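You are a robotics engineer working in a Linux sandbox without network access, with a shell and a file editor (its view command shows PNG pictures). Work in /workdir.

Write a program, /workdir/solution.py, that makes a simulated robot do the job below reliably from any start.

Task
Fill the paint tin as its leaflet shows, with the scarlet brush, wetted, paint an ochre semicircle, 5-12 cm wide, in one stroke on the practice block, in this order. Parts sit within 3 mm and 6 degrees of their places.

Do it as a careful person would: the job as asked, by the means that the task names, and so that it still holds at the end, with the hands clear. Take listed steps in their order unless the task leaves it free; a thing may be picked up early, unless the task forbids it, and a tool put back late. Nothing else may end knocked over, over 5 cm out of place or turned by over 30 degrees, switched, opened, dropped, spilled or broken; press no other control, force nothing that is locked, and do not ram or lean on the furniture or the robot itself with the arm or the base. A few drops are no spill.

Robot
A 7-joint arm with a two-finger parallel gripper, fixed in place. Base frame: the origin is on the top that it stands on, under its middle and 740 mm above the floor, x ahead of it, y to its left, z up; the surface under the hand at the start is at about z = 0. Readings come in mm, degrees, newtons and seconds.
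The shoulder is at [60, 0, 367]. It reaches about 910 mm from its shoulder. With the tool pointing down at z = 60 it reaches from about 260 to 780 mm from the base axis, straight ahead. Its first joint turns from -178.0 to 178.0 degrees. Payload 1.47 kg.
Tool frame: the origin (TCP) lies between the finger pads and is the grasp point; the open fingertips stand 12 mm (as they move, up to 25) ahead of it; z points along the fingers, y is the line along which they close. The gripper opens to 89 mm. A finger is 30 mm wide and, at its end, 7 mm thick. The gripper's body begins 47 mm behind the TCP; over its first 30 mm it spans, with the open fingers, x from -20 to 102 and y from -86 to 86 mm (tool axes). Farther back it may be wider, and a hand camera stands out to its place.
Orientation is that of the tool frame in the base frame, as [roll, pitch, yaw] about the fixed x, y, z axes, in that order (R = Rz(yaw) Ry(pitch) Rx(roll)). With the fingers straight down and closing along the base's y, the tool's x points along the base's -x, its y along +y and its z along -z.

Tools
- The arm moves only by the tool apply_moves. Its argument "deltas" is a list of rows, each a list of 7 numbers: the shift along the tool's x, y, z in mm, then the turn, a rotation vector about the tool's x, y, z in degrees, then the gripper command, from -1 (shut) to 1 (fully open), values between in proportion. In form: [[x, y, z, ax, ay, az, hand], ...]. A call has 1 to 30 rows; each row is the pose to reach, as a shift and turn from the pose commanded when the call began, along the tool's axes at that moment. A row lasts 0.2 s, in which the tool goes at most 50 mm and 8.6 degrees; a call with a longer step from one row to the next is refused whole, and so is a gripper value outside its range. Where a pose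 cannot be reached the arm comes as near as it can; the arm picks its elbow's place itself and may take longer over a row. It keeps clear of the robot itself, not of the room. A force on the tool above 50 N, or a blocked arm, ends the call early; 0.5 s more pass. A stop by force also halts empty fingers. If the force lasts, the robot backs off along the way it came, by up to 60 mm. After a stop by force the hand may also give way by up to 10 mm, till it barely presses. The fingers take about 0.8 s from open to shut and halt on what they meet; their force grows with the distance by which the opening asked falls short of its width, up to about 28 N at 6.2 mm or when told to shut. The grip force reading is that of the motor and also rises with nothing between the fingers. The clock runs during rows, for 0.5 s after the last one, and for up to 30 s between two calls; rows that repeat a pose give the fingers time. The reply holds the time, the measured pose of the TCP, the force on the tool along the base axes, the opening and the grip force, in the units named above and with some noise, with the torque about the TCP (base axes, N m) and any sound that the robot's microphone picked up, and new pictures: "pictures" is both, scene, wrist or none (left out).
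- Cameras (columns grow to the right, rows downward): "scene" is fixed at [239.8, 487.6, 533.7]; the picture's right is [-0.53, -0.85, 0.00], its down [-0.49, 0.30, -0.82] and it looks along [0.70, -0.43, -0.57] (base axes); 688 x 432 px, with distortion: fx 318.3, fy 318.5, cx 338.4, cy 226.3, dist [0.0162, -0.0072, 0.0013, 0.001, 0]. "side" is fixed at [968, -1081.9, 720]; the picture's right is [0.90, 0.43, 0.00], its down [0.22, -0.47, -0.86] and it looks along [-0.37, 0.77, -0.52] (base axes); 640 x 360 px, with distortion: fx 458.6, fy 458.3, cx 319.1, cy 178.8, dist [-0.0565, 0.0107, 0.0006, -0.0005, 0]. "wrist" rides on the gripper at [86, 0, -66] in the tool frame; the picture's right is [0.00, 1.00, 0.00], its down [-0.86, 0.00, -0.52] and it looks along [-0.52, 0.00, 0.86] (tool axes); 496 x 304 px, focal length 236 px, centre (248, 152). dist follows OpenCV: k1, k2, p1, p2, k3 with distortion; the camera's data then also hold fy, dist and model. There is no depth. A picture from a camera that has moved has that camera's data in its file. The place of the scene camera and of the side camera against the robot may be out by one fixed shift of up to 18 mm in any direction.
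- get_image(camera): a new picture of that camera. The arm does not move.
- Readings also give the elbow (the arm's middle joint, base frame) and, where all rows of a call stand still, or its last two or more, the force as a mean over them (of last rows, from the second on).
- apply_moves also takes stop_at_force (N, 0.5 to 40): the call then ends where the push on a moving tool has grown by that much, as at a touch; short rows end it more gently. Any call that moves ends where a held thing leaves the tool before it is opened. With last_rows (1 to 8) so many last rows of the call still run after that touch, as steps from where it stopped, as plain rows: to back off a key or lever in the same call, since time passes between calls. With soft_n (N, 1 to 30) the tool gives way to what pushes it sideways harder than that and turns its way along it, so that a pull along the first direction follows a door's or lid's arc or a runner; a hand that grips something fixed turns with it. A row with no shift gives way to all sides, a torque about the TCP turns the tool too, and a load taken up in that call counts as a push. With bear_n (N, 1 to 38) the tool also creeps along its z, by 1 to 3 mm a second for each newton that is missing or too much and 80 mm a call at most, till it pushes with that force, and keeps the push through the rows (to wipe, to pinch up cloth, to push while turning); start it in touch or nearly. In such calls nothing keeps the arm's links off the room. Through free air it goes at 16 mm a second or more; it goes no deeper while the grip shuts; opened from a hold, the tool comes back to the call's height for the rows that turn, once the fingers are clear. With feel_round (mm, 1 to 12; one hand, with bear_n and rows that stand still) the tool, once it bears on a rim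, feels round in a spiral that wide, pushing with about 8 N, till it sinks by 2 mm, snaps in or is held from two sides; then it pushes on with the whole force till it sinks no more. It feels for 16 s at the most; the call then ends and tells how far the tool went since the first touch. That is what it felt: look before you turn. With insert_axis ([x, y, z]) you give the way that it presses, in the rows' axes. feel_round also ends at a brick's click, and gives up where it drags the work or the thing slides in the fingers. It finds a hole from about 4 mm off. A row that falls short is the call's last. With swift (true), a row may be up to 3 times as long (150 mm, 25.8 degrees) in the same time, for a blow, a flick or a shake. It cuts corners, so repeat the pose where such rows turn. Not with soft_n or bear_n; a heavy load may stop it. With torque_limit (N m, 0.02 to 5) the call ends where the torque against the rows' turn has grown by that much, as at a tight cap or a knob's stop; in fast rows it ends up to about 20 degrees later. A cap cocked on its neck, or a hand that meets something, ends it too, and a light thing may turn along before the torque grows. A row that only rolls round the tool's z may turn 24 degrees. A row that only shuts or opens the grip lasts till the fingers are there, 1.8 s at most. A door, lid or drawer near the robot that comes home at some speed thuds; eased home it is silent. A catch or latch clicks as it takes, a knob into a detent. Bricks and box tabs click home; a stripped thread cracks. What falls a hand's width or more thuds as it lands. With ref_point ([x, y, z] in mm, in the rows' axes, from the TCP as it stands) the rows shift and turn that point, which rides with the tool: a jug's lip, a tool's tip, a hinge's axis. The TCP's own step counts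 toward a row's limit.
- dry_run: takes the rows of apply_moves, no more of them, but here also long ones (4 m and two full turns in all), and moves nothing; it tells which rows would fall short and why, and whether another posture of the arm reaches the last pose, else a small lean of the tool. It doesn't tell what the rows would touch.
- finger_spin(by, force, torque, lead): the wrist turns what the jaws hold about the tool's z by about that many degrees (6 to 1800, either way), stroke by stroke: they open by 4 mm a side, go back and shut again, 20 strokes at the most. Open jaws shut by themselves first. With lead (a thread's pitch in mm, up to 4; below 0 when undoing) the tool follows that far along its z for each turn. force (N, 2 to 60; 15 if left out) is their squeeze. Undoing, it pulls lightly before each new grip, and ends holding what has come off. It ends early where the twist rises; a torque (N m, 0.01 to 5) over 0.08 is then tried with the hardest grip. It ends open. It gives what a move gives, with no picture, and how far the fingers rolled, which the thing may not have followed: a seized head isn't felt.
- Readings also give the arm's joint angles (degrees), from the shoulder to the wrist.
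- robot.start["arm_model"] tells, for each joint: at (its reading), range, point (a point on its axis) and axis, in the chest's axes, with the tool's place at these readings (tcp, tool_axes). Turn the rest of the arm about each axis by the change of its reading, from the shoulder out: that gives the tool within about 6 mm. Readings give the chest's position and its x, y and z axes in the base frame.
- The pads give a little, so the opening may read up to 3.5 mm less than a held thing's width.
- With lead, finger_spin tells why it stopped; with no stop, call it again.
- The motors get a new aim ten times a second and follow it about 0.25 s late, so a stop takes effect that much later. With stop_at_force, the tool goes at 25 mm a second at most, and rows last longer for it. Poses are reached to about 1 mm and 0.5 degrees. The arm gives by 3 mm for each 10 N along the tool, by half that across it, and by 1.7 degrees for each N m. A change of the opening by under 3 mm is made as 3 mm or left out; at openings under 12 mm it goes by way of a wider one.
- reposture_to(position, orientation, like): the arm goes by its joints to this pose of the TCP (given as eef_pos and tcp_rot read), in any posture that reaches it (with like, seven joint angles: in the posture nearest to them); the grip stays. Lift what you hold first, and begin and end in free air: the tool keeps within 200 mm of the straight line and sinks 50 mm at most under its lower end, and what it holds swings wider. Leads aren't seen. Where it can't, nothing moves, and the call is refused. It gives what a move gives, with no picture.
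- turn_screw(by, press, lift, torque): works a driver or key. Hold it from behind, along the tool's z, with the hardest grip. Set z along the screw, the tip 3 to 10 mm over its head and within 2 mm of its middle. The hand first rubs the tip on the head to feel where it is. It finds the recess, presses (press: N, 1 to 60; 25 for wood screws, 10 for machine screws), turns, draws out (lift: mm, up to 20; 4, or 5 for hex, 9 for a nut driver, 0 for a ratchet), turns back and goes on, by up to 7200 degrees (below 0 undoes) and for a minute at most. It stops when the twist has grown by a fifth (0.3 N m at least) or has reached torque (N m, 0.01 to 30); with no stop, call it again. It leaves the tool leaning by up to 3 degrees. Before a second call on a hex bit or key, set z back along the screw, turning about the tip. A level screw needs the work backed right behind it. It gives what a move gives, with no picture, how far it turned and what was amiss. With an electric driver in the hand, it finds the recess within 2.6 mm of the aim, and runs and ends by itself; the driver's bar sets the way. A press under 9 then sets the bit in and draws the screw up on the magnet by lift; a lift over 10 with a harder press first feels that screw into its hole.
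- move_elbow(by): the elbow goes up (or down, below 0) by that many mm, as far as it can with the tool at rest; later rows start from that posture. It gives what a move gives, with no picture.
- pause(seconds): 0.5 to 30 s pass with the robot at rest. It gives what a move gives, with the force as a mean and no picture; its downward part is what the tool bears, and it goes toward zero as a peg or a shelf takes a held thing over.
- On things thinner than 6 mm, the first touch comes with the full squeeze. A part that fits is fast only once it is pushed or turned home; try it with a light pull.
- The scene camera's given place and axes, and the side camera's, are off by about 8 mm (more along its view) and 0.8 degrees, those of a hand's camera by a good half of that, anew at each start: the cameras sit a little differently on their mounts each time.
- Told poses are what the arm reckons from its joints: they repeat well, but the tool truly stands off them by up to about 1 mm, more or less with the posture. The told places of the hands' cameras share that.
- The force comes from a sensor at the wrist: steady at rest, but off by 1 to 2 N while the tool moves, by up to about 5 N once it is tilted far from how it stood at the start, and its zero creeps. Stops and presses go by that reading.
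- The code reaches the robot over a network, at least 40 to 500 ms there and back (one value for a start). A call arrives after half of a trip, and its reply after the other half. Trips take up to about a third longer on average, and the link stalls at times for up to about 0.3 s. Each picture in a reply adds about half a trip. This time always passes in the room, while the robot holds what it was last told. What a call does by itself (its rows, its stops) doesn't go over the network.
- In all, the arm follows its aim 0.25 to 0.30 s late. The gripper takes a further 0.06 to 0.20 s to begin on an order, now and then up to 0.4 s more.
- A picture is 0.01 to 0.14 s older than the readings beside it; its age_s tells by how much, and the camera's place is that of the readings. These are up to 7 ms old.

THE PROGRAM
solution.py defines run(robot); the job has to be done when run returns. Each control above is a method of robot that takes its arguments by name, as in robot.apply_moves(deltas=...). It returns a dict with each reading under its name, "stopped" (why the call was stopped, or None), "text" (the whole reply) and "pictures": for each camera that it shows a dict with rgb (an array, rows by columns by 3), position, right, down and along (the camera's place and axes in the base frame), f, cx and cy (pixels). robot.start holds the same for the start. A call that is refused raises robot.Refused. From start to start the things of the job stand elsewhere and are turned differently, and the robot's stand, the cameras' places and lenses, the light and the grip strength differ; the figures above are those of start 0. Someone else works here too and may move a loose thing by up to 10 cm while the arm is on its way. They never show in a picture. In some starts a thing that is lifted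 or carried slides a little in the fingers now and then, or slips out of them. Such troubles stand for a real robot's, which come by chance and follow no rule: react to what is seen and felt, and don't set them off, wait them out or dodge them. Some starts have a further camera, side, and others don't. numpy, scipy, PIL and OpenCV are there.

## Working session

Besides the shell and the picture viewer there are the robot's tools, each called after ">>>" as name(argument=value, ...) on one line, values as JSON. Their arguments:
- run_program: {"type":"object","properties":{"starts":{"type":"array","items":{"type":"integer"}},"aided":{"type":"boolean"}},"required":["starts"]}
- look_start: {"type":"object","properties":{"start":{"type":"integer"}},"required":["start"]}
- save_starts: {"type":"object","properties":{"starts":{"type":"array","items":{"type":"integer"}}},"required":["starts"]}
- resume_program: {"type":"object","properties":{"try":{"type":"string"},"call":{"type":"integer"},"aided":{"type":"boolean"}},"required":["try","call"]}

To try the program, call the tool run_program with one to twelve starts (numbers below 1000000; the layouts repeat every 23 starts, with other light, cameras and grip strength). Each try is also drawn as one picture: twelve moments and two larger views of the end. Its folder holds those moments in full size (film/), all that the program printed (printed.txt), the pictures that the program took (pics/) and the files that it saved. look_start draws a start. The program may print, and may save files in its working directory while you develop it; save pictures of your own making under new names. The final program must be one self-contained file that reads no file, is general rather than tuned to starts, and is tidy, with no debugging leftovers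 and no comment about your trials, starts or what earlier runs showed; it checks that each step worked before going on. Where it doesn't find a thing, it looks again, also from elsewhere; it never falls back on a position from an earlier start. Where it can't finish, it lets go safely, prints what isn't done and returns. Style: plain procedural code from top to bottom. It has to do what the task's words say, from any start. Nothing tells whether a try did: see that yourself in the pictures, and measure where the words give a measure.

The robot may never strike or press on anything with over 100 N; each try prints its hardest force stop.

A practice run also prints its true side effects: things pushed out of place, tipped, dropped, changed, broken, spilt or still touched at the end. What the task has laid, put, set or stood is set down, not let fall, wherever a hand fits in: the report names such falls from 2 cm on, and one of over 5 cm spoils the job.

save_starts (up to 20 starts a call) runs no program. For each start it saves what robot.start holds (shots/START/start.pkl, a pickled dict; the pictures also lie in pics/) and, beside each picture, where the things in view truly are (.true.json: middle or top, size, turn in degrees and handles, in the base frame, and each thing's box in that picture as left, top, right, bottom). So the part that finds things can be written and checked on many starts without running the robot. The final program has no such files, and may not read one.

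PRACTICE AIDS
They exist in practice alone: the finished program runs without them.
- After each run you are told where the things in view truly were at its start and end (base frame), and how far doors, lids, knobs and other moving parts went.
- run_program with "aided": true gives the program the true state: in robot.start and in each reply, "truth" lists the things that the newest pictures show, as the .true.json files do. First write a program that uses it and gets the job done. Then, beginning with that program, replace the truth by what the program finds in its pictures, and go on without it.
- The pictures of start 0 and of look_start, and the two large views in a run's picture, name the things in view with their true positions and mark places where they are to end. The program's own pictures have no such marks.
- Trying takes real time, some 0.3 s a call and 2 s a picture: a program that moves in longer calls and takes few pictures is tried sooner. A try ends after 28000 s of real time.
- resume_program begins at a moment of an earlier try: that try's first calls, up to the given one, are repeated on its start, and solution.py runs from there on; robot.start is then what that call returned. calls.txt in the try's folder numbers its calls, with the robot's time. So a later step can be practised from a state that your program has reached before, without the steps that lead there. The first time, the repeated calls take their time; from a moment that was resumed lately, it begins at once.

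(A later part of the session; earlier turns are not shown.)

>>> run_program(starts=[18,22,4], aided=true)

```text
start 18: the program ran to its end; ended at 1221 s after 569 calls; force stops 0; side effects: none; picture: runs/028_start18/film.png
truly, at the start (base frame, mm): studio paint tin middle [505.0, 238.0, 17.0], turned 0.0 degrees; lemon yellow whole pan middle [273.0, 193.0, 18.0], turned 37.0 degrees; yellow ochre whole pan middle [137.0, 220.0, 18.0], turned -92.0 degrees; orange whole pan middle [385.0, 371.0, 18.0], turned 55.0 degrees; cadmium red whole pan middle [136.0, 275.0, 18.0], turned 65.0 degrees; rose whole pan middle [402.0, 134.0, 10.0], turned 65.0 degrees; violet whole pan middle [336.0, 213.0, 18.0], turned -174.0 degrees; cobalt blue whole pan middle [110.0, 341.0, 18.0], turned -176.0 degrees; turquoise whole pan middle [352.0, -43.0, 6.0], turned -135.0 degrees; sap green whole pan middle [671.0, 99.0, 6.0], turned 16.0 degrees; burnt umber whole pan middle [461.0, 127.0, 6.0], turned -23.0 degrees; lamp black whole pan middle [211.0, 155.0, 18.0], turned 84.0 degrees; chinese white whole pan middle [329.0, 351.0, 18.0], turned -114.0 degrees; travel brush tube middle [305.0, 388.0, 24.0], turned 0.0 degrees; scarlet brush middle [780.0, 327.0, 27.0], turned 180.0 degrees; practice block middle [710.0, 227.0, 16.0], turned 0.0 degrees
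truly, at the end (base frame, mm): studio paint tin middle [505.0, 238.0, 17.0], turned 0.0 degrees; lemon yellow whole pan middle [446.0, 275.0, 22.0], turned 179.0 degrees; yellow ochre whole pan middle [470.0, 274.0, 22.0], turned 0.0 degrees; orange whole pan middle [493.0, 274.0, 22.0], turned 180.0 degrees; cadmium red whole pan middle [517.0, 274.0, 22.0], turned 0.0 degrees; rose whole pan middle [541.0, 274.0, 22.0], turned 0.0 degrees; violet whole pan middle [564.0, 274.0, 22.0], turned 180.0 degrees; cobalt blue whole pan middle [446.0, 229.0, 22.0], turned 0.0 degrees; turquoise whole pan middle [470.0, 228.0, 22.0], turned 180.0 degrees; sap green whole pan middle [494.0, 228.0, 22.0], turned 180.0 degrees; burnt umber whole pan middle [518.0, 228.0, 22.0], turned 180.0 degrees; lamp black whole pan middle [541.0, 228.0, 22.0], turned 0.0 degrees; chinese white whole pan middle [565.0, 228.0, 22.0], turned -180.0 degrees; travel brush tube middle [505.0, 191.0, 21.0], turned 0.0 degrees; scarlet brush middle [783.0, 326.0, 27.0], turned 177.0 degrees; practice block middle [710.0, 227.0, 16.0], turned 0.0 degrees
[162] Trying again: the pan did not show as it was
[291] Trying again: something stopped the arm on its way
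[325] Trying again: something stopped the arm on its way
[477] Trying again: the fingers did not shut on the thing
[487] Trying again: the fingers did not shut on the thing
[568] The tin is filled and the semicircle is painted.
real 1036 cpu 90 calls 569 looks 135

start 22: the program ran to its end; ended at 1436 s after 669 calls; force stops 0; side effects: none; picture: runs/028_start22/film.png
truly, at the start (base frame, mm): studio paint tin middle [490.0, 230.0, 17.0], turned 0.0 degrees; lemon yellow whole pan middle [270.0, 127.0, 6.0], turned 171.0 degrees; yellow ochre whole pan middle [269.0, -20.0, 6.0], turned 55.0 degrees; orange whole pan middle [465.0, 478.0, 6.0], turned -96.0 degrees; cadmium red whole pan middle [118.0, 281.0, 18.0], turned 85.0 degrees; rose whole pan middle [423.0, 123.0, 10.0], turned -51.0 degrees; violet whole pan middle [330.0, 237.0, 18.0], turned -93.0 degrees; cobalt blue whole pan middle [208.0, 376.0, 18.0], turned 177.0 degrees; turquoise whole pan middle [165.0, 243.0, 18.0], turned -118.0 degrees; sap green whole pan middle [308.0, 178.0, 18.0], turned 72.0 degrees; burnt umber whole pan middle [197.0, 191.0, 18.0], turned -49.0 degrees; lamp black whole pan middle [174.0, 121.0, 10.0], turned -91.0 degrees; chinese white whole pan middle [280.0, 297.0, 18.0], turned -117.0 degrees; travel brush tube middle [290.0, 380.0, 24.0], turned 0.0 degrees; scarlet brush middle [765.0, 320.0, 27.0], turned 180.0 degrees; practice block middle [695.0, 220.0, 16.0], turned 0.0 degrees
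truly, at the end (base frame, mm): studio paint tin middle [490.0, 230.0, 17.0], turned 0.0 degrees; lemon yellow whole pan middle [430.0, 266.0, 22.0], turned 0.0 degrees; yellow ochre whole pan middle [454.0, 266.0, 22.0], turned 180.0 degrees; orange whole pan middle [478.0, 266.0, 22.0], turned 180.0 degrees; cadmium red whole pan middle [502.0, 266.0, 22.0], turned 0.0 degrees; rose whole pan middle [526.0, 266.0, 22.0], turned 180.0 degrees; violet whole pan middle [550.0, 266.0, 22.0], turned 180.0 degrees; cobalt blue whole pan middle [430.0, 221.0, 22.0], turned 0.0 degrees; turquoise whole pan middle [454.0, 220.0, 22.0], turned 0.0 degrees; sap green whole pan middle [477.0, 220.0, 22.0], turned 180.0 degrees; burnt umber whole pan middle [502.0, 220.0, 22.0], turned 0.0 degrees; lamp black whole pan middle [526.0, 220.0, 22.0], turned 180.0 degrees; chinese white whole pan middle [550.0, 220.0, 22.0], turned 180.0 degrees; travel brush tube middle [488.0, 184.0, 20.0], turned 0.0 degrees; scarlet brush middle [764.0, 319.0, 27.0], turned 178.0 degrees; practice block middle [695.0, 220.0, 16.0], turned 0.0 degrees
[128] Trying again: something stopped the arm on its way
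[178] Trying again: the fingers did not shut on the thing
[201] Trying again: the fingers did not shut on the thing
[539] Trying again: something stopped the arm on its way
[665] The tin is filled and the semicircle is painted.
real 1220 cpu 128 calls 666 looks 141

start 4: the program ran to its end; ended at 1165 s after 485 calls; force stops 0; side effects: none; picture: runs/028_start4/film.png
truly, at the start (base frame, mm): studio paint tin middle [227.0, 415.0, 17.0], turned -91.0 degrees; lemon yellow whole pan middle [150.0, 785.0, 18.0], turned 30.0 degrees; yellow ochre whole pan middle [212.0, 551.0, 18.0], turned 108.0 degrees; orange whole pan middle [431.0, 302.0, 18.0], turned -9.0 degrees; cadmium red whole pan middle [276.0, 562.0, 18.0], turned 91.0 degrees; rose whole pan middle [147.0, 558.0, 18.0], turned 40.0 degrees; violet whole pan middle [253.0, 784.0, 18.0], turned -153.0 degrees; cobalt blue whole pan middle [416.0, 664.0, 18.0], turned 107.0 degrees; turquoise whole pan middle [130.0, 707.0, 10.0], turned 166.0 degrees; sap green whole pan middle [244.0, 687.0, 18.0], turned 178.0 degrees; burnt umber whole pan middle [224.0, 600.0, 18.0], turned -64.0 degrees; lamp black whole pan middle [131.0, 502.0, 12.0], turned -51.0 degrees; chinese white whole pan middle [447.0, 559.0, 18.0], turned -12.0 degrees; travel brush tube middle [380.0, 613.0, 24.0], turned -91.0 degrees; scarlet brush middle [313.0, 139.0, 27.0], turned 89.0 degrees; practice block middle [214.0, 210.0, 16.0], turned -91.0 degrees
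truly, at the end (base frame, mm): studio paint tin middle [227.0, 415.0, 17.0], turned -91.0 degrees; lemon yellow whole pan middle [264.0, 474.0, 22.0], turned 89.0 degrees; yellow ochre whole pan middle [263.0, 451.0, 22.0], turned 89.0 degrees; orange whole pan middle [263.0, 426.0, 22.0], turned 90.0 degrees; cadmium red whole pan middle [263.0, 402.0, 22.0], turned -91.0 degrees; rose whole pan middle [263.0, 379.0, 22.0], turned -91.0 degrees; violet whole pan middle [262.0, 355.0, 22.0], turned -91.0 degrees; cobalt blue whole pan middle [218.0, 474.0, 22.0], turned 89.0 degrees; turquoise whole pan middle [218.0, 451.0, 22.0], turned 89.0 degrees; sap green whole pan middle [217.0, 427.0, 22.0], turned -91.0 degrees; burnt umber whole pan middle [217.0, 403.0, 22.0], turned 89.0 degrees; lamp black whole pan middle [217.0, 380.0, 22.0], turned -91.0 degrees; chinese white whole pan middle [216.0, 355.0, 22.0], turned 90.0 degrees; travel brush tube middle [181.0, 414.0, 20.0], turned -91.0 degrees; scarlet brush middle [313.0, 136.0, 27.0], turned 88.0 degrees; practice block middle [214.0, 210.0, 16.0], turned -91.0 degrees
[125] Trying again: the pan did not show as it was
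[484] The tin is filled and the semicircle is painted.
real 993 cpu 87 calls 485 looks 109
```

```bash
cd /workdir; for s in 18 22 4; do echo == $s; grep -n -B3 -A3 "STOPPED" runs/028_start$s/log.txt | cut -c1-330; done; python3 -c "
import cv2,numpy as np
ims=[cv2.imread(f'runs/028_start{s}/blk.png') for s in (18,22,4)]
cv2.imwrite('v/a.png',np.hstack([i[::-1] for i in ims]))"
```

```text
== 18
84-[285 t606] check_pan 6 v79 3.6 | cobalt blue wh d[-0.6 -1.4  0.5] tilt 0 yaw -176.0
85-[287 t610]   down err(tool) [0.  0.3 0.5] rot [-0.1  0.1 -0.1] 
86-[289 t613] took 29.9 21.8
87:[291 t619] STOPPED reposture_to the held thing left the tool; the commanded pose is now the measured one
88-[291 t619] travel TROUBLE something stopped the arm on its way
89-[291 t619] PRINT Trying again: something stopped the arm on its way
90-[297 t633] examine [-99.4  23.9  75.8] v81 None 
--
100-[319 t673] check_pan 7 v87 44.6 | turquoise whol d[-1.7  0.9  0.5] tilt 0 yaw -135.0
101-[321 t677]   down err(tool) [-0.2  0.2  0.5] rot [-0.3 -0.3 -0.2] 
102-[323 t681] took 29.9 22.1
103:[325 t685] STOPPED reposture_to the held thing left the tool; the commanded pose is now the measured one
104-[325 t685] travel TROUBLE something stopped the arm on its way
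105-[325 t685] PRINT Trying again: something stopped the arm on its way
106-[335 t707] examine [-32.8 -10.4  76.3] v91 None 
== 22
19-[123 t271] check_pan 0 v44 -9.2 | lemon yellow w d[-0.2 -0.4  0.5] tilt 0 yaw 171.0
20-[125 t276]   down err(tool) [ 0.1 -0.2  0.3] rot [ 0.1 -0.2  0.1] 
21-[127 t279] took 19.3 27.6
22:[128 t281] STOPPED reposture_to the held thing left the tool; the commanded pose is now the measured one
23-[128 t281] travel TROUBLE something stopped the arm on its way
24-[128 t281] set_aside TROUBLE something stopped the arm on its way
25-[128 t281] PRINT Trying again: something stopped the arm on its way
--
201-[534 t1140] check_pan 9 v116 130.7 | burnt umber wh d[-0.5 -0.3  0.5] tilt 0 yaw -49.0
202-[536 t1144]   down err(tool) [-0.  -0.4  0.6] rot [0.1 0.1 0.3] 
203-[538 t1148] took 18.8 27.7
204:[539 t1149] STOPPED reposture_to the held thing left the tool; the commanded pose is now the measured one
205-[539 t1149] travel TROUBLE something stopped the arm on its way
206-[539 t1149] set_aside TROUBLE something stopped the arm on its way
207-[539 t1149] PRINT Trying again: something stopped the arm on its way
== 4
```

View /workdir/v/a.png

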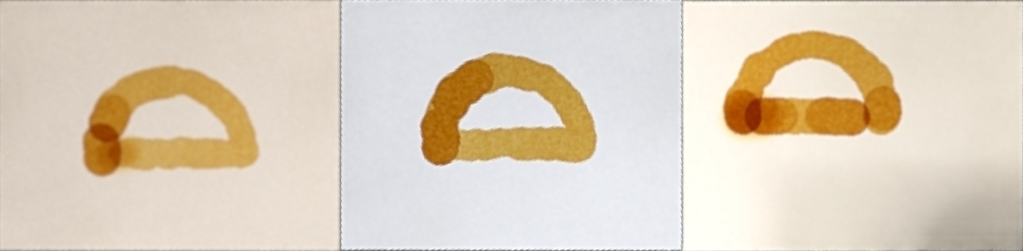

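```bash
cd /workdir && for s in 18 22 4; do echo == $s; sed -n '/found cup/,$p' runs/028_start$s/log.txt | cut -c1-250; done; cat dev/z_res.py; cat dev/z_e.py; cat dev/z_paint.py
```

```text
== 18
[514 t1072] found cup [149.8 138.7  -0.1] -0.1 v128 | scarlet brush d[123.2 -49.8  27. ] tilt 91 yaw 180.0
[516 t1075] found brush [274.9  89.9  -0.1] -0.1 v129 | scarlet brush d[-1.7 -0.6 27. ] tilt 91 yaw 180.0
[520 t1093] refine brush 0.51 [ 1.5 -0.5  0. ]
[522 t1097]   down err(tool) [ 0.3  0.  -0.4] rot [0.1 0.  0. ] 
[524 t1101] took 9.7 22.6
[524 t1101] brush grip [180.0, -22.0, 13.2] [  26.   76.    0.   44.  -15.   41. -143.]
[528 t1111] stage steepen 80 -25 43 [  2.  31.  -1. 114.  -4.  36. 105.] [180.0, -22.0, 13.2]
[529 t1114]   down err(tool) [ 0.2 -0.1 -0.6] rot [-0.1  0.  -0.1] 
[530 t1118] rows False [-0.2, -0.1, 0.0] [0.2 0.2 0.1]
[534 t1127] stage dip 180 50 1 [34. 52.  1. 66.  3. 66. 33.] [180.0, 45.0, 13.2]
[536 t1131]   down err(tool) [0.  0.1 0.3] rot [ 0.1 -0.  -0.2] 
[543 t1145] stage rub 220 40 0 [ 32.  13.   0. 143.   1.  21.  -8.] [180.0, 45.0, 13.2]
[545 t1150]   down err(tool) [ 1.3 -0.2 -8.7] rot [ 0.   0.2 -0.3] stopped
[545 t1150] touch -0.23 [0.5, -0.2, -0.5] 9.7
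[546 t1156] rows False [0.8, -0.2, -0.3] [-0.2 -0.6  0.2]
[547 t1162] rows False [0.2, -0.2, 0.6] [0.3 0.5 0.1]
[548 t1168] rows False [0.0, -0.5, 0.3] [-0.2 -0.   0.3]
[551 t1172] found block [205.2 -10.7  -1.4] -0.1 v132 | practice block d[-2.6 -0.7 16. ] tilt 0 yaw 0.0
[553 t1178] stage stroke 280 40 8 [ 14.  49.  -1.  81.  -4.  51. -84.] [180.0, 38.8, 13.2]
[555 t1188] rows False [-0.1, 0.2, -0.6] [-0.3  0.2 -0.5]
[560 t1203]   down err(tool) [-3.1  0.1 -3. ] rot [ 0.  -0.3  0.1] 
[560 t1203] touch 2.51 [2.6, -1.7, 7.0] 9.7
[566 t1215] found block [205.2 -10.7  -1.4] -0.1 v133 | practice block d[-2.6 -0.7 16. ] tilt 0 yaw 0.0
[566 t1215] painted True v133
[568 t1218] found brush [275.5  88.4  -1.4] 0.9 v134 | scarlet brush d[-0.3 -0.6 27. ] tilt 91 yaw 177.0
[568 t1218] PRINT The tin is filled and the semicircle is painted.
== 22
[615 t1289] found cup [150.4 139.8   0. ] 0.0 v134 | scarlet brush d[124.  -50.1  27. ] tilt 91 yaw 180.0
[617 t1293] found brush [275.5  90.    0. ] 0.0 v135 | scarlet brush d[-1.  -0.1 27. ] tilt 91 yaw 180.0
[620 t1315] refine brush 0.54 [ 1.5 -0.5  0. ]
[622 t1320]   down err(tool) [-0.2 -0.5 -0.4] rot [0.2 0.  0.1] 
[624 t1323] took 9.5 28.4
[624 t1323] brush grip [180.0, -22.0, 13.2] [  28.   69.   -2.   57.  -14.   35. -142.]
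[626 t1327] stage steepen 320 -25 43 [  16.   25.    1.  124.    4.   33. -127.] [180.0, -22.0, 13.2]
[627 t1330]   down err(tool) [0.2 0.5 0.1] rot [-0.1 -0.2 -0. ] 
[628 t1334] rows False [-0.3, 1.0, 2.2] [0.3 0.6 0.7]
[633 t1342] stage dip 280 50 2 [ 30.  52.  -1.  67.  -4.  63. -68.] [180.0, 45.0, 13.2]
[635 t1347]   down err(tool) [-0.   0.3 -0.4] rot [-0.  -0.  -0.1] 
[640 t1358] stage rub 340 40 1 [  26.   30.    1.  113.    3.   39. -136.] [180.0, 45.0, 13.2]
[642 t1363]   down err(tool) [  1.2   0.2 -12.9] rot [-0.1  0.2  0.1] stopped
[642 t1363] touch 3.95 [0.4, 0.6, 0.8] 9.5
[643 t1369] rows False [0.3, 0.4, 1.9] [-0.3 -0.5  0.9]
[644 t1375] rows False [0.1, 0.9, 1.0] [-0.   0.  -0.7]
[645 t1380] rows False [0.6, 0.8, 0.5] [0.4 0.1 0. ]
[648 t1387] found block [205.7  -9.7  -0. ] 0.0 v138 | practice block d[-1.  -0.1 16. ] tilt 0 yaw 0.0
[650 t1393] stage stroke 280 40 7 [ 12.  45.  -0.  87.  -1.  48. -88.] [180.0, 42.4, 13.2]
[652 t1403] rows False [0.2, 0.6, 0.5] [ 0.2 -1.   0.3]
[657 t1418]   down err(tool) [-3.3 -0.  -4.3] rot [-0.  -0.1 -0.1] 
[657 t1418] touch 3.67 [0.6, -1.1, 10.2] 9.5
[663 t1430] found block [205.7  -9.7  -0. ] 0.0 v139 | practice block d[-1.  -0.1 16. ] tilt 0 yaw 0.0
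[663 t1430] painted True v139
[665 t1433] found brush [273.   89.3  -0. ] 1.0 v140 | scarlet brush d[ 0.5 -0.  27. ] tilt 91 yaw 178.0
[665 t1433] PRINT The tin is filled and the semicircle is painted.
== 4
[438 t1013] found cup [149.4 139.4  -0.1] -90.8 v102 | scarlet brush d[ -51.9 -124.9   27. ] tilt 91 yaw 89.0
[440 t1016] found brush [274.3  89.1  -0.1] -90.8 v103 | scarlet brush d[-0.1 -0.7 27. ] tilt 91 yaw 89.0
[443 t1043] refine brush 0.68 [1.5 0.5 0. ]
[445 t1048]   down err(tool) [ 0.3 -0.1  0.5] rot [-0.2 -0.1 -0. ] 
[447 t1052] took 9.7 26.6
[447 t1052] brush grip [180.0, 0.0, 13.2] [ 32.   9.  -2. 164.   1.   7. -61.]
[449 t1057] stage steepen 20 -25 60 [  86.   13.    4.  144.   38.   38. -143.] [180.0, 0.0, 13.2]
[450 t1060]   down err(tool) [-1.2 -0.7 -0.6] rot [-0.2 -0.3 -0.1] 
[451 t1064] rows False [0.1, -0.2, -0.7] [-0.6 -0.4  0.1]
[454 t1071] stage dip 0 50 3 [  38.   10.   -1.  137.   -6.   30. -138.] [180.0, 45.0, 13.2]
[456 t1077]   down err(tool) [-0.4 -0.  -0.3] rot [-0.2 -0.3  0.1] 
[461 t1088] stage rub 20 40 1 [  59.   34.    1.  106.    2.   42. -143.] [180.0, 45.0, 13.2]
[463 t1094]   down err(tool) [ 0.3 -0.2 -5.8] rot [ 0.   0.1 -0.3] stopped
[463 t1094] touch -3.14 [0.3, 0.5, -0.9] 9.7
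[464 t1100] rows False [-0.2, 0.5, -0.8] [-0.7  0.   0.8]
[465 t1106] rows False [-0.1, 0.4, -0.9] [ 0.4  0.2 -0.3]
[466 t1112] rows False [0.3, 0.4, -0.7] [-0.2 -0.7 -0.4]
[470 t1120] found block [204.6 -10.1  -0. ] -90.8 v106 | practice block d[-0.6 -0.6 16. ] tilt 0 yaw -91.0
[471 t1125] stage stroke 280 40 15 [ 50.  -9.   0. 168. -12.  26. -39.] [180.0, 36.3, 13.2]
[473 t1136] rows False [1.9, 1.1, -1.6] [0.5 0.1 0.1]
[477 t1147]   down err(tool) [ 0.  -0.4  0. ] rot [-0.1  0.   0.1] 
[477 t1147] touch -1.5 [1.0, 0.6, -1.3] 9.7
[482 t1158] found block [204.6 -10.1  -0. ] -90.8 v107 | practice block d[-0.6 -0.6 16. ] tilt 0 yaw -91.0
[482 t1158] painted True v107
[483 t1161] posture off [   1.7   -0.2    0.2  158.1   46.3   41.5 -147. ] [  13.7    0.   -12.   157.9   46.2   41.8 -147.2]
[484 t1162] found brush [276.8  90.3  -0. ] -90.8 v108 | scarlet brush d[-1.1 -1.2 27. ] tilt 91 yaw 88.0
[484 t1162] PRINT The tin is filled and the semicircle is painted.

def restore(robot, d, hold):
    D = pickle.load(open(f'/workdir/runs/{d}/dbg.pkl', 'rb')); S.clear(); S.update(D['S'])
    S.update({'robot': robot, 'now': robot.start, 'packed': {}, 'numbers': itertools.count(100), 'grip': -1.0, 'held': 'brush', 'width': 9.6, 'way out': None})
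    drop_box('brush'); keep_brush(hold)
def show_block():
    v = look_at(S['block'][0] + UP * 20, 200)
    g = level_grid(S['block'], -BLOCK, BLOCK, PAPER_TOP, 0.33)
    cv2.imwrite('blk.png', seen_at(v, g)[0][:, :, ::-1].astype('u1'))
def in_hand(tag):
    (c, tilt, yaw), = brush_truth() or [(None, 0, 0)]
    if c is None: return log('inhand', tag, 'unseen')
    tool = tool_pose(); s = np.radians(90 - tilt); d = about_z(yaw) @ [np.cos(s), 0, np.sin(s)]
    b = brush_balls(S['hold']); want = unit(b[-1, :3] - b[0, :3]); d = min((tool[1].T @ (d * [k, k, 1]) for k in (1, -1)), key=lambda v: -v @ want)
    c = to_local(tool, c)
    log('inhand', tag, 'mid', c, 'model', b[8, :3], 'angle', round(np.degrees(np.arctan(d[2] / d[0])), 1), 'model', round(np.degrees(np.arctan(want[2] / want[0])), 1), 'z at -15,15', [round(float(c[2] + (x - c[0]) * d[2] / d[0]), 1) for x in (-15, 15)], opening())

VAR = {}
def test_path(yaw):
    centre, R = S["block"]
    arc = [[-np.cos(a), np.sin(a) - 0.5, 0] for a in np.linspace(0, np.pi, VAR['arc'] + 1)]
    side = [[x, -0.5, 0] for x in np.linspace(1, -1, VAR['side'] + 1)][1:]
    pts = FIGURE_RADIUS * np.array(arc[:1] + arc + side) + VAR['at']
    run = np.cumsum(np.linalg.norm(np.diff(pts[1:], axis=0), axis=1))
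    return list(zip(to_base((centre + UP * PAPER_TOP, R), pts), np.r_[0, 3, 3 + (VAR['feed'] - 3) * run / run[-1]]))
def make_stroke():
    path = test_path(0); s0, s1 = VAR['slopes']; plans = []
    for yaw in (270, 260, 280, 250, 290, 240, 300, 230, 220):
        poses = [brush_tool(S['hold'], tip, yaw, s0 + (s1 - s0) * f / VAR['feed'], f) for tip, f in path]
        reach = plan_reach(*poses[0], 10, (), S['load'], HOVER)
        end = reach and follow_poses(reach["hover"], poses, 10, ("clutter",), room=1)
        if within_limits(end, 4): break
    else: raise Trouble('no stroke plan')
    log('stroke', VAR, yaw, np.round(S['hold'], 1), 'room', min(hand_room(*p, 10, ('clutter',)) for p in poses))
    carry_to(reach); in_hand('before')
    move_to(poses[0][0] + 7 * UP, poses[0][1], 10)
    run_rows(poses[1:] + [(poses[-1][0] + 8 * UP, poses[-1][1])], **VAR['opt'])
    keep_brush(pivoted(S["hold"], path[-1][1] - 1))
    move_by(UP * (HOVER - PAPER_TOP)); S["way out"] = None; in_hand('after')
def layer():
    set_opening(89); v = look_at(S['block'][0] + UP * 20, 230)
    return seen_at(v, level_grid(S['block'], -BLOCK, BLOCK, PAPER_TOP, 0.5))[0]
SLOW = dict(stop_at_force=20)
def wet_brush():
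    plan, (pose,) = go_to_stage("dip")
    move_to(pose[0] + plan["lift"], pose[1])
    move_to(pose[0] - UP * VAR['deeper'], pose[1], 5, stop_at_force=4)
    command("pause", seconds=VAR['soak']); withdraw(10); log('wet')
def take_up_paint():
    find_tin_again()
    plan, _ = go_to_stage("rub")
    paint, yaw, slope = plan["path"][0][0], plan["yaw"], plan["slope"]
    high = touch_down(*brush_tool(S["hold"], paint, yaw, slope), 2, 9)
    keep_brush(pivoted(S["hold"], -np.degrees(high / BRUSH_REACH / np.cos(np.radians(slope)))))
    n = VAR['rub']
    path = [(to_base(well_pose(OCHRE), [0, 5 * np.sin(k * np.pi / 4), PAN[2]]), 2 + 4.8 * k / (n - 1)) for k in range(n)]
    for k in range(0, n, 25): run_rows([brush_tool(S["hold"], tip, yaw, slope, feed) for tip, feed in path[k:k + 25]], stop_at_force=15)
    keep_brush(pivoted(S["hold"], 5.8))
    move_by(UP * (HOVER - paint[2] + 3), 8); S["way out"] = None
TESTS = [(1.5, 0, 9, (-38, -31)), (6, 10, 25, (-41, 31)), (1.5, 0, 75, (44, 31))]
def _run(robot):
    global STEEPENING, FIGURE_RADIUS, BRUSH_REACH, PIVOT_ASIDE
    restore(robot, '020_start14', (180, 10, 20.21)); S['held'] = S['load'] = None; S['grip'] = opening() / 44.5 - 1
    set_thing('brush', S['brush home']); FIGURE_RADIUS = 33; PIVOT_ASIDE = 11; STEEPENING = 45
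    L = [layer()]
    for soak, deeper, rub, at in TESTS:
        VAR.update(arc=12, side=2, opt=SLOW, at=[*at, 0], feed=44, slopes=(40, 22), soak=soak, deeper=deeper, rub=rub)
        try:
            put_brush_away(); take_brush([p for p in brush_grips(BRUSH_LEVEL) if p['hold'][:2] == (180, 0)]); steepen_brush(); wet_brush(); take_up_paint(); make_stroke(); return_brush()
        except Trouble as e: log('X', e); recover()
        L.append(layer())
    pickle.dump(L, open('layers.pkl', 'wb'))

def _run(robot):
    begin(robot)
    global examine_spots
    real = examine_spots
    def only_ochre(spots, enough):
        c = np.array([t['centre'] for n, t in TR.items() if 'ochre' in n][0], float)
        pans = {n: t for n, t in TR.items() if 'pan' in n and 'ochre' not in n}
        for n, t in pans.items(): add_box(n, (np.array(t['centre'], float), about_z(t['yaw'])), PAN + [0, 0, 5 * (t['tilt'] > 0)])
        examine(c)
    examine_spots = only_ochre
    get_bearings(); examine_spots = real
    keep_trying(fill_well, 5, OCHRE)
    log('paint', keep_trying(paint, 1)); log('away', keep_trying(put_brush_away, 2)); stand_clear()
```

```bash
cd /workdir
cp dev/p/h_paint.py dev/h_paint_clutch.py; cat dev/t17.py; cat dev/fake.py | head -60; cat dev/ed.py; cat dev/build.sh; sed -n 1,5p runs/028_start4/calls.txt; sed -n 445,456p runs/028_start4/calls.txt | cut -c1-200
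```

```text
__name__='x'; exec(open('dev/t14.py').read())
for i in map(int,sys.argv[1:]):
    setup(i); t=time.time()
    for p in list(S['pans']): forget_pan(p)
    S['seated']=set(range(12)); set_tin(S['tin']); drop_box('tube'); note_rests('brush'); S['brush home']=S['brush']; out=[]
    try:
        plan=min(painting_grips(),key=lambda p:p["cost"]); out.append(f"hold {np.round(plan['hold']).tolist()} j4 {plan['hover'][3]:.0f}"); set_opening(30); travel(plan['hover']); drop_box('brush'); set_opening(10); S['width']=0; keep_brush(plan['hold'])
        steepen_brush(); out.append(f"steep {to_local(S['tin'],S['free place']).round()}")
        for n in list(STAGES)[1:]:
            p=go_to_stage(n); out.append(f"{n} y{wrap(p['yaw']-heading(S['tin'][1][:,0])):.0f} s{p['slope']} c{p['cost']:.0f} ")
            n=='stroke' and run_rows(p['poses']); keep_brush(pivoted(S['hold'],{'dip':0,'rub':6,'stroke':43}[n]))
        move_by(UP*25); return_brush(); out.append(f"ret {np.degrees(np.arccos(-tool_pose()[1][2,2])):.0f} of {S['hold'][1]}")
    except Trouble as e: out.append(str(e))
    print(i,round(time.time()-t),' | '.join(out))
# kinematic stand-in for the robot (planning tests)
class Fake:
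    class Refused(Exception): pass
    def __init__(s,start):
        s.start=start; s.q=np.array(start['joint angles'],float); s.gap=88.8; s.calls=0; s.minroom=99; s.log=[]
    def reply(s,stopped=None):
        p,R=forward(s.q)[:2]; s.calls+=1
        return {'eef_pos':p.tolist(),'tcp_rot':Rotation.from_matrix(R).as_euler('xyz',degrees=True).tolist(),'joint angles':s.q.tolist(),'finger_gap':s.gap,'stopped':stopped,'wrist_force':[0,0,0],'grasp_force':0,
          'pictures':{'wrist':{'rgb':np.zeros((304,496,3),'u1'),'position':p+R@CAMERA_AT,'right':(R@CAMERA_AXES)[:,0],'down':(R@CAMERA_AXES)[:,1],'along':(R@CAMERA_AXES)[:,2],'f':236,'cx':248,'cy':152}}}
    def reposture_to(s,position,orientation,like):
        s.q=np.array(like,float); return s.reply()
    def apply_moves(s,deltas,**k):
        p0,R0=forward(s.q)[:2]
        for r in deltas:
            q=solve_near(p0+R0@r[:3],R0@turn(r[3:6],1),s.q)
            if q is None: print('ROW UNREACHABLE'); break
            s.q=q; s.gap=(r[6]+1)*44.5
        return s.reply()
    def get_image(s,camera): return s.reply()
def fake(i):
    st=offline(i); S['robot']=Fake(st); T=truth(i); t=T['studio paint tin']
    return T,flat_pose(*t['centre'][:2],t['yaw'])
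def edit(p,*pairs):
    p='/workdir/dev/'+(p if p.startswith('z_') else 'p/'+p); s=open(p).read()
    for a,b in pairs:
        if isinstance(a,tuple):
            i=s.index(a[0]); j=s.index(a[1],i+1); s=s[:i]+b+s[j:]
        else:
            assert a in s,(p,a); s=s.replace(a,b)
    open(p,'w').write(s)
#!/bin/bash
cd /workdir; cat dev/p/[a-y]_*.py "$@" > solution.py; python3 -m py_compile solution.py; wc -l solution.py
1 4.6 s reposture_to
2 6.8 s reposture_to
3 8.1 s apply_moves
4 12.0 s reposture_to
5 14.8 s reposture_to
445 1047.9 s apply_moves
446 1049.7 s apply_moves
447 1051.5 s apply_moves
448 1054.5 s reposture_to
449 1056.6 s reposture_to
450 1059.8 s apply_moves
451 1064.0 s apply_moves
452 1066.0 s apply_moves
453 1069.1 s reposture_to
454 1070.9 s reposture_to
455 1073.2 s apply_moves
456 1076.6 s apply_moves
```

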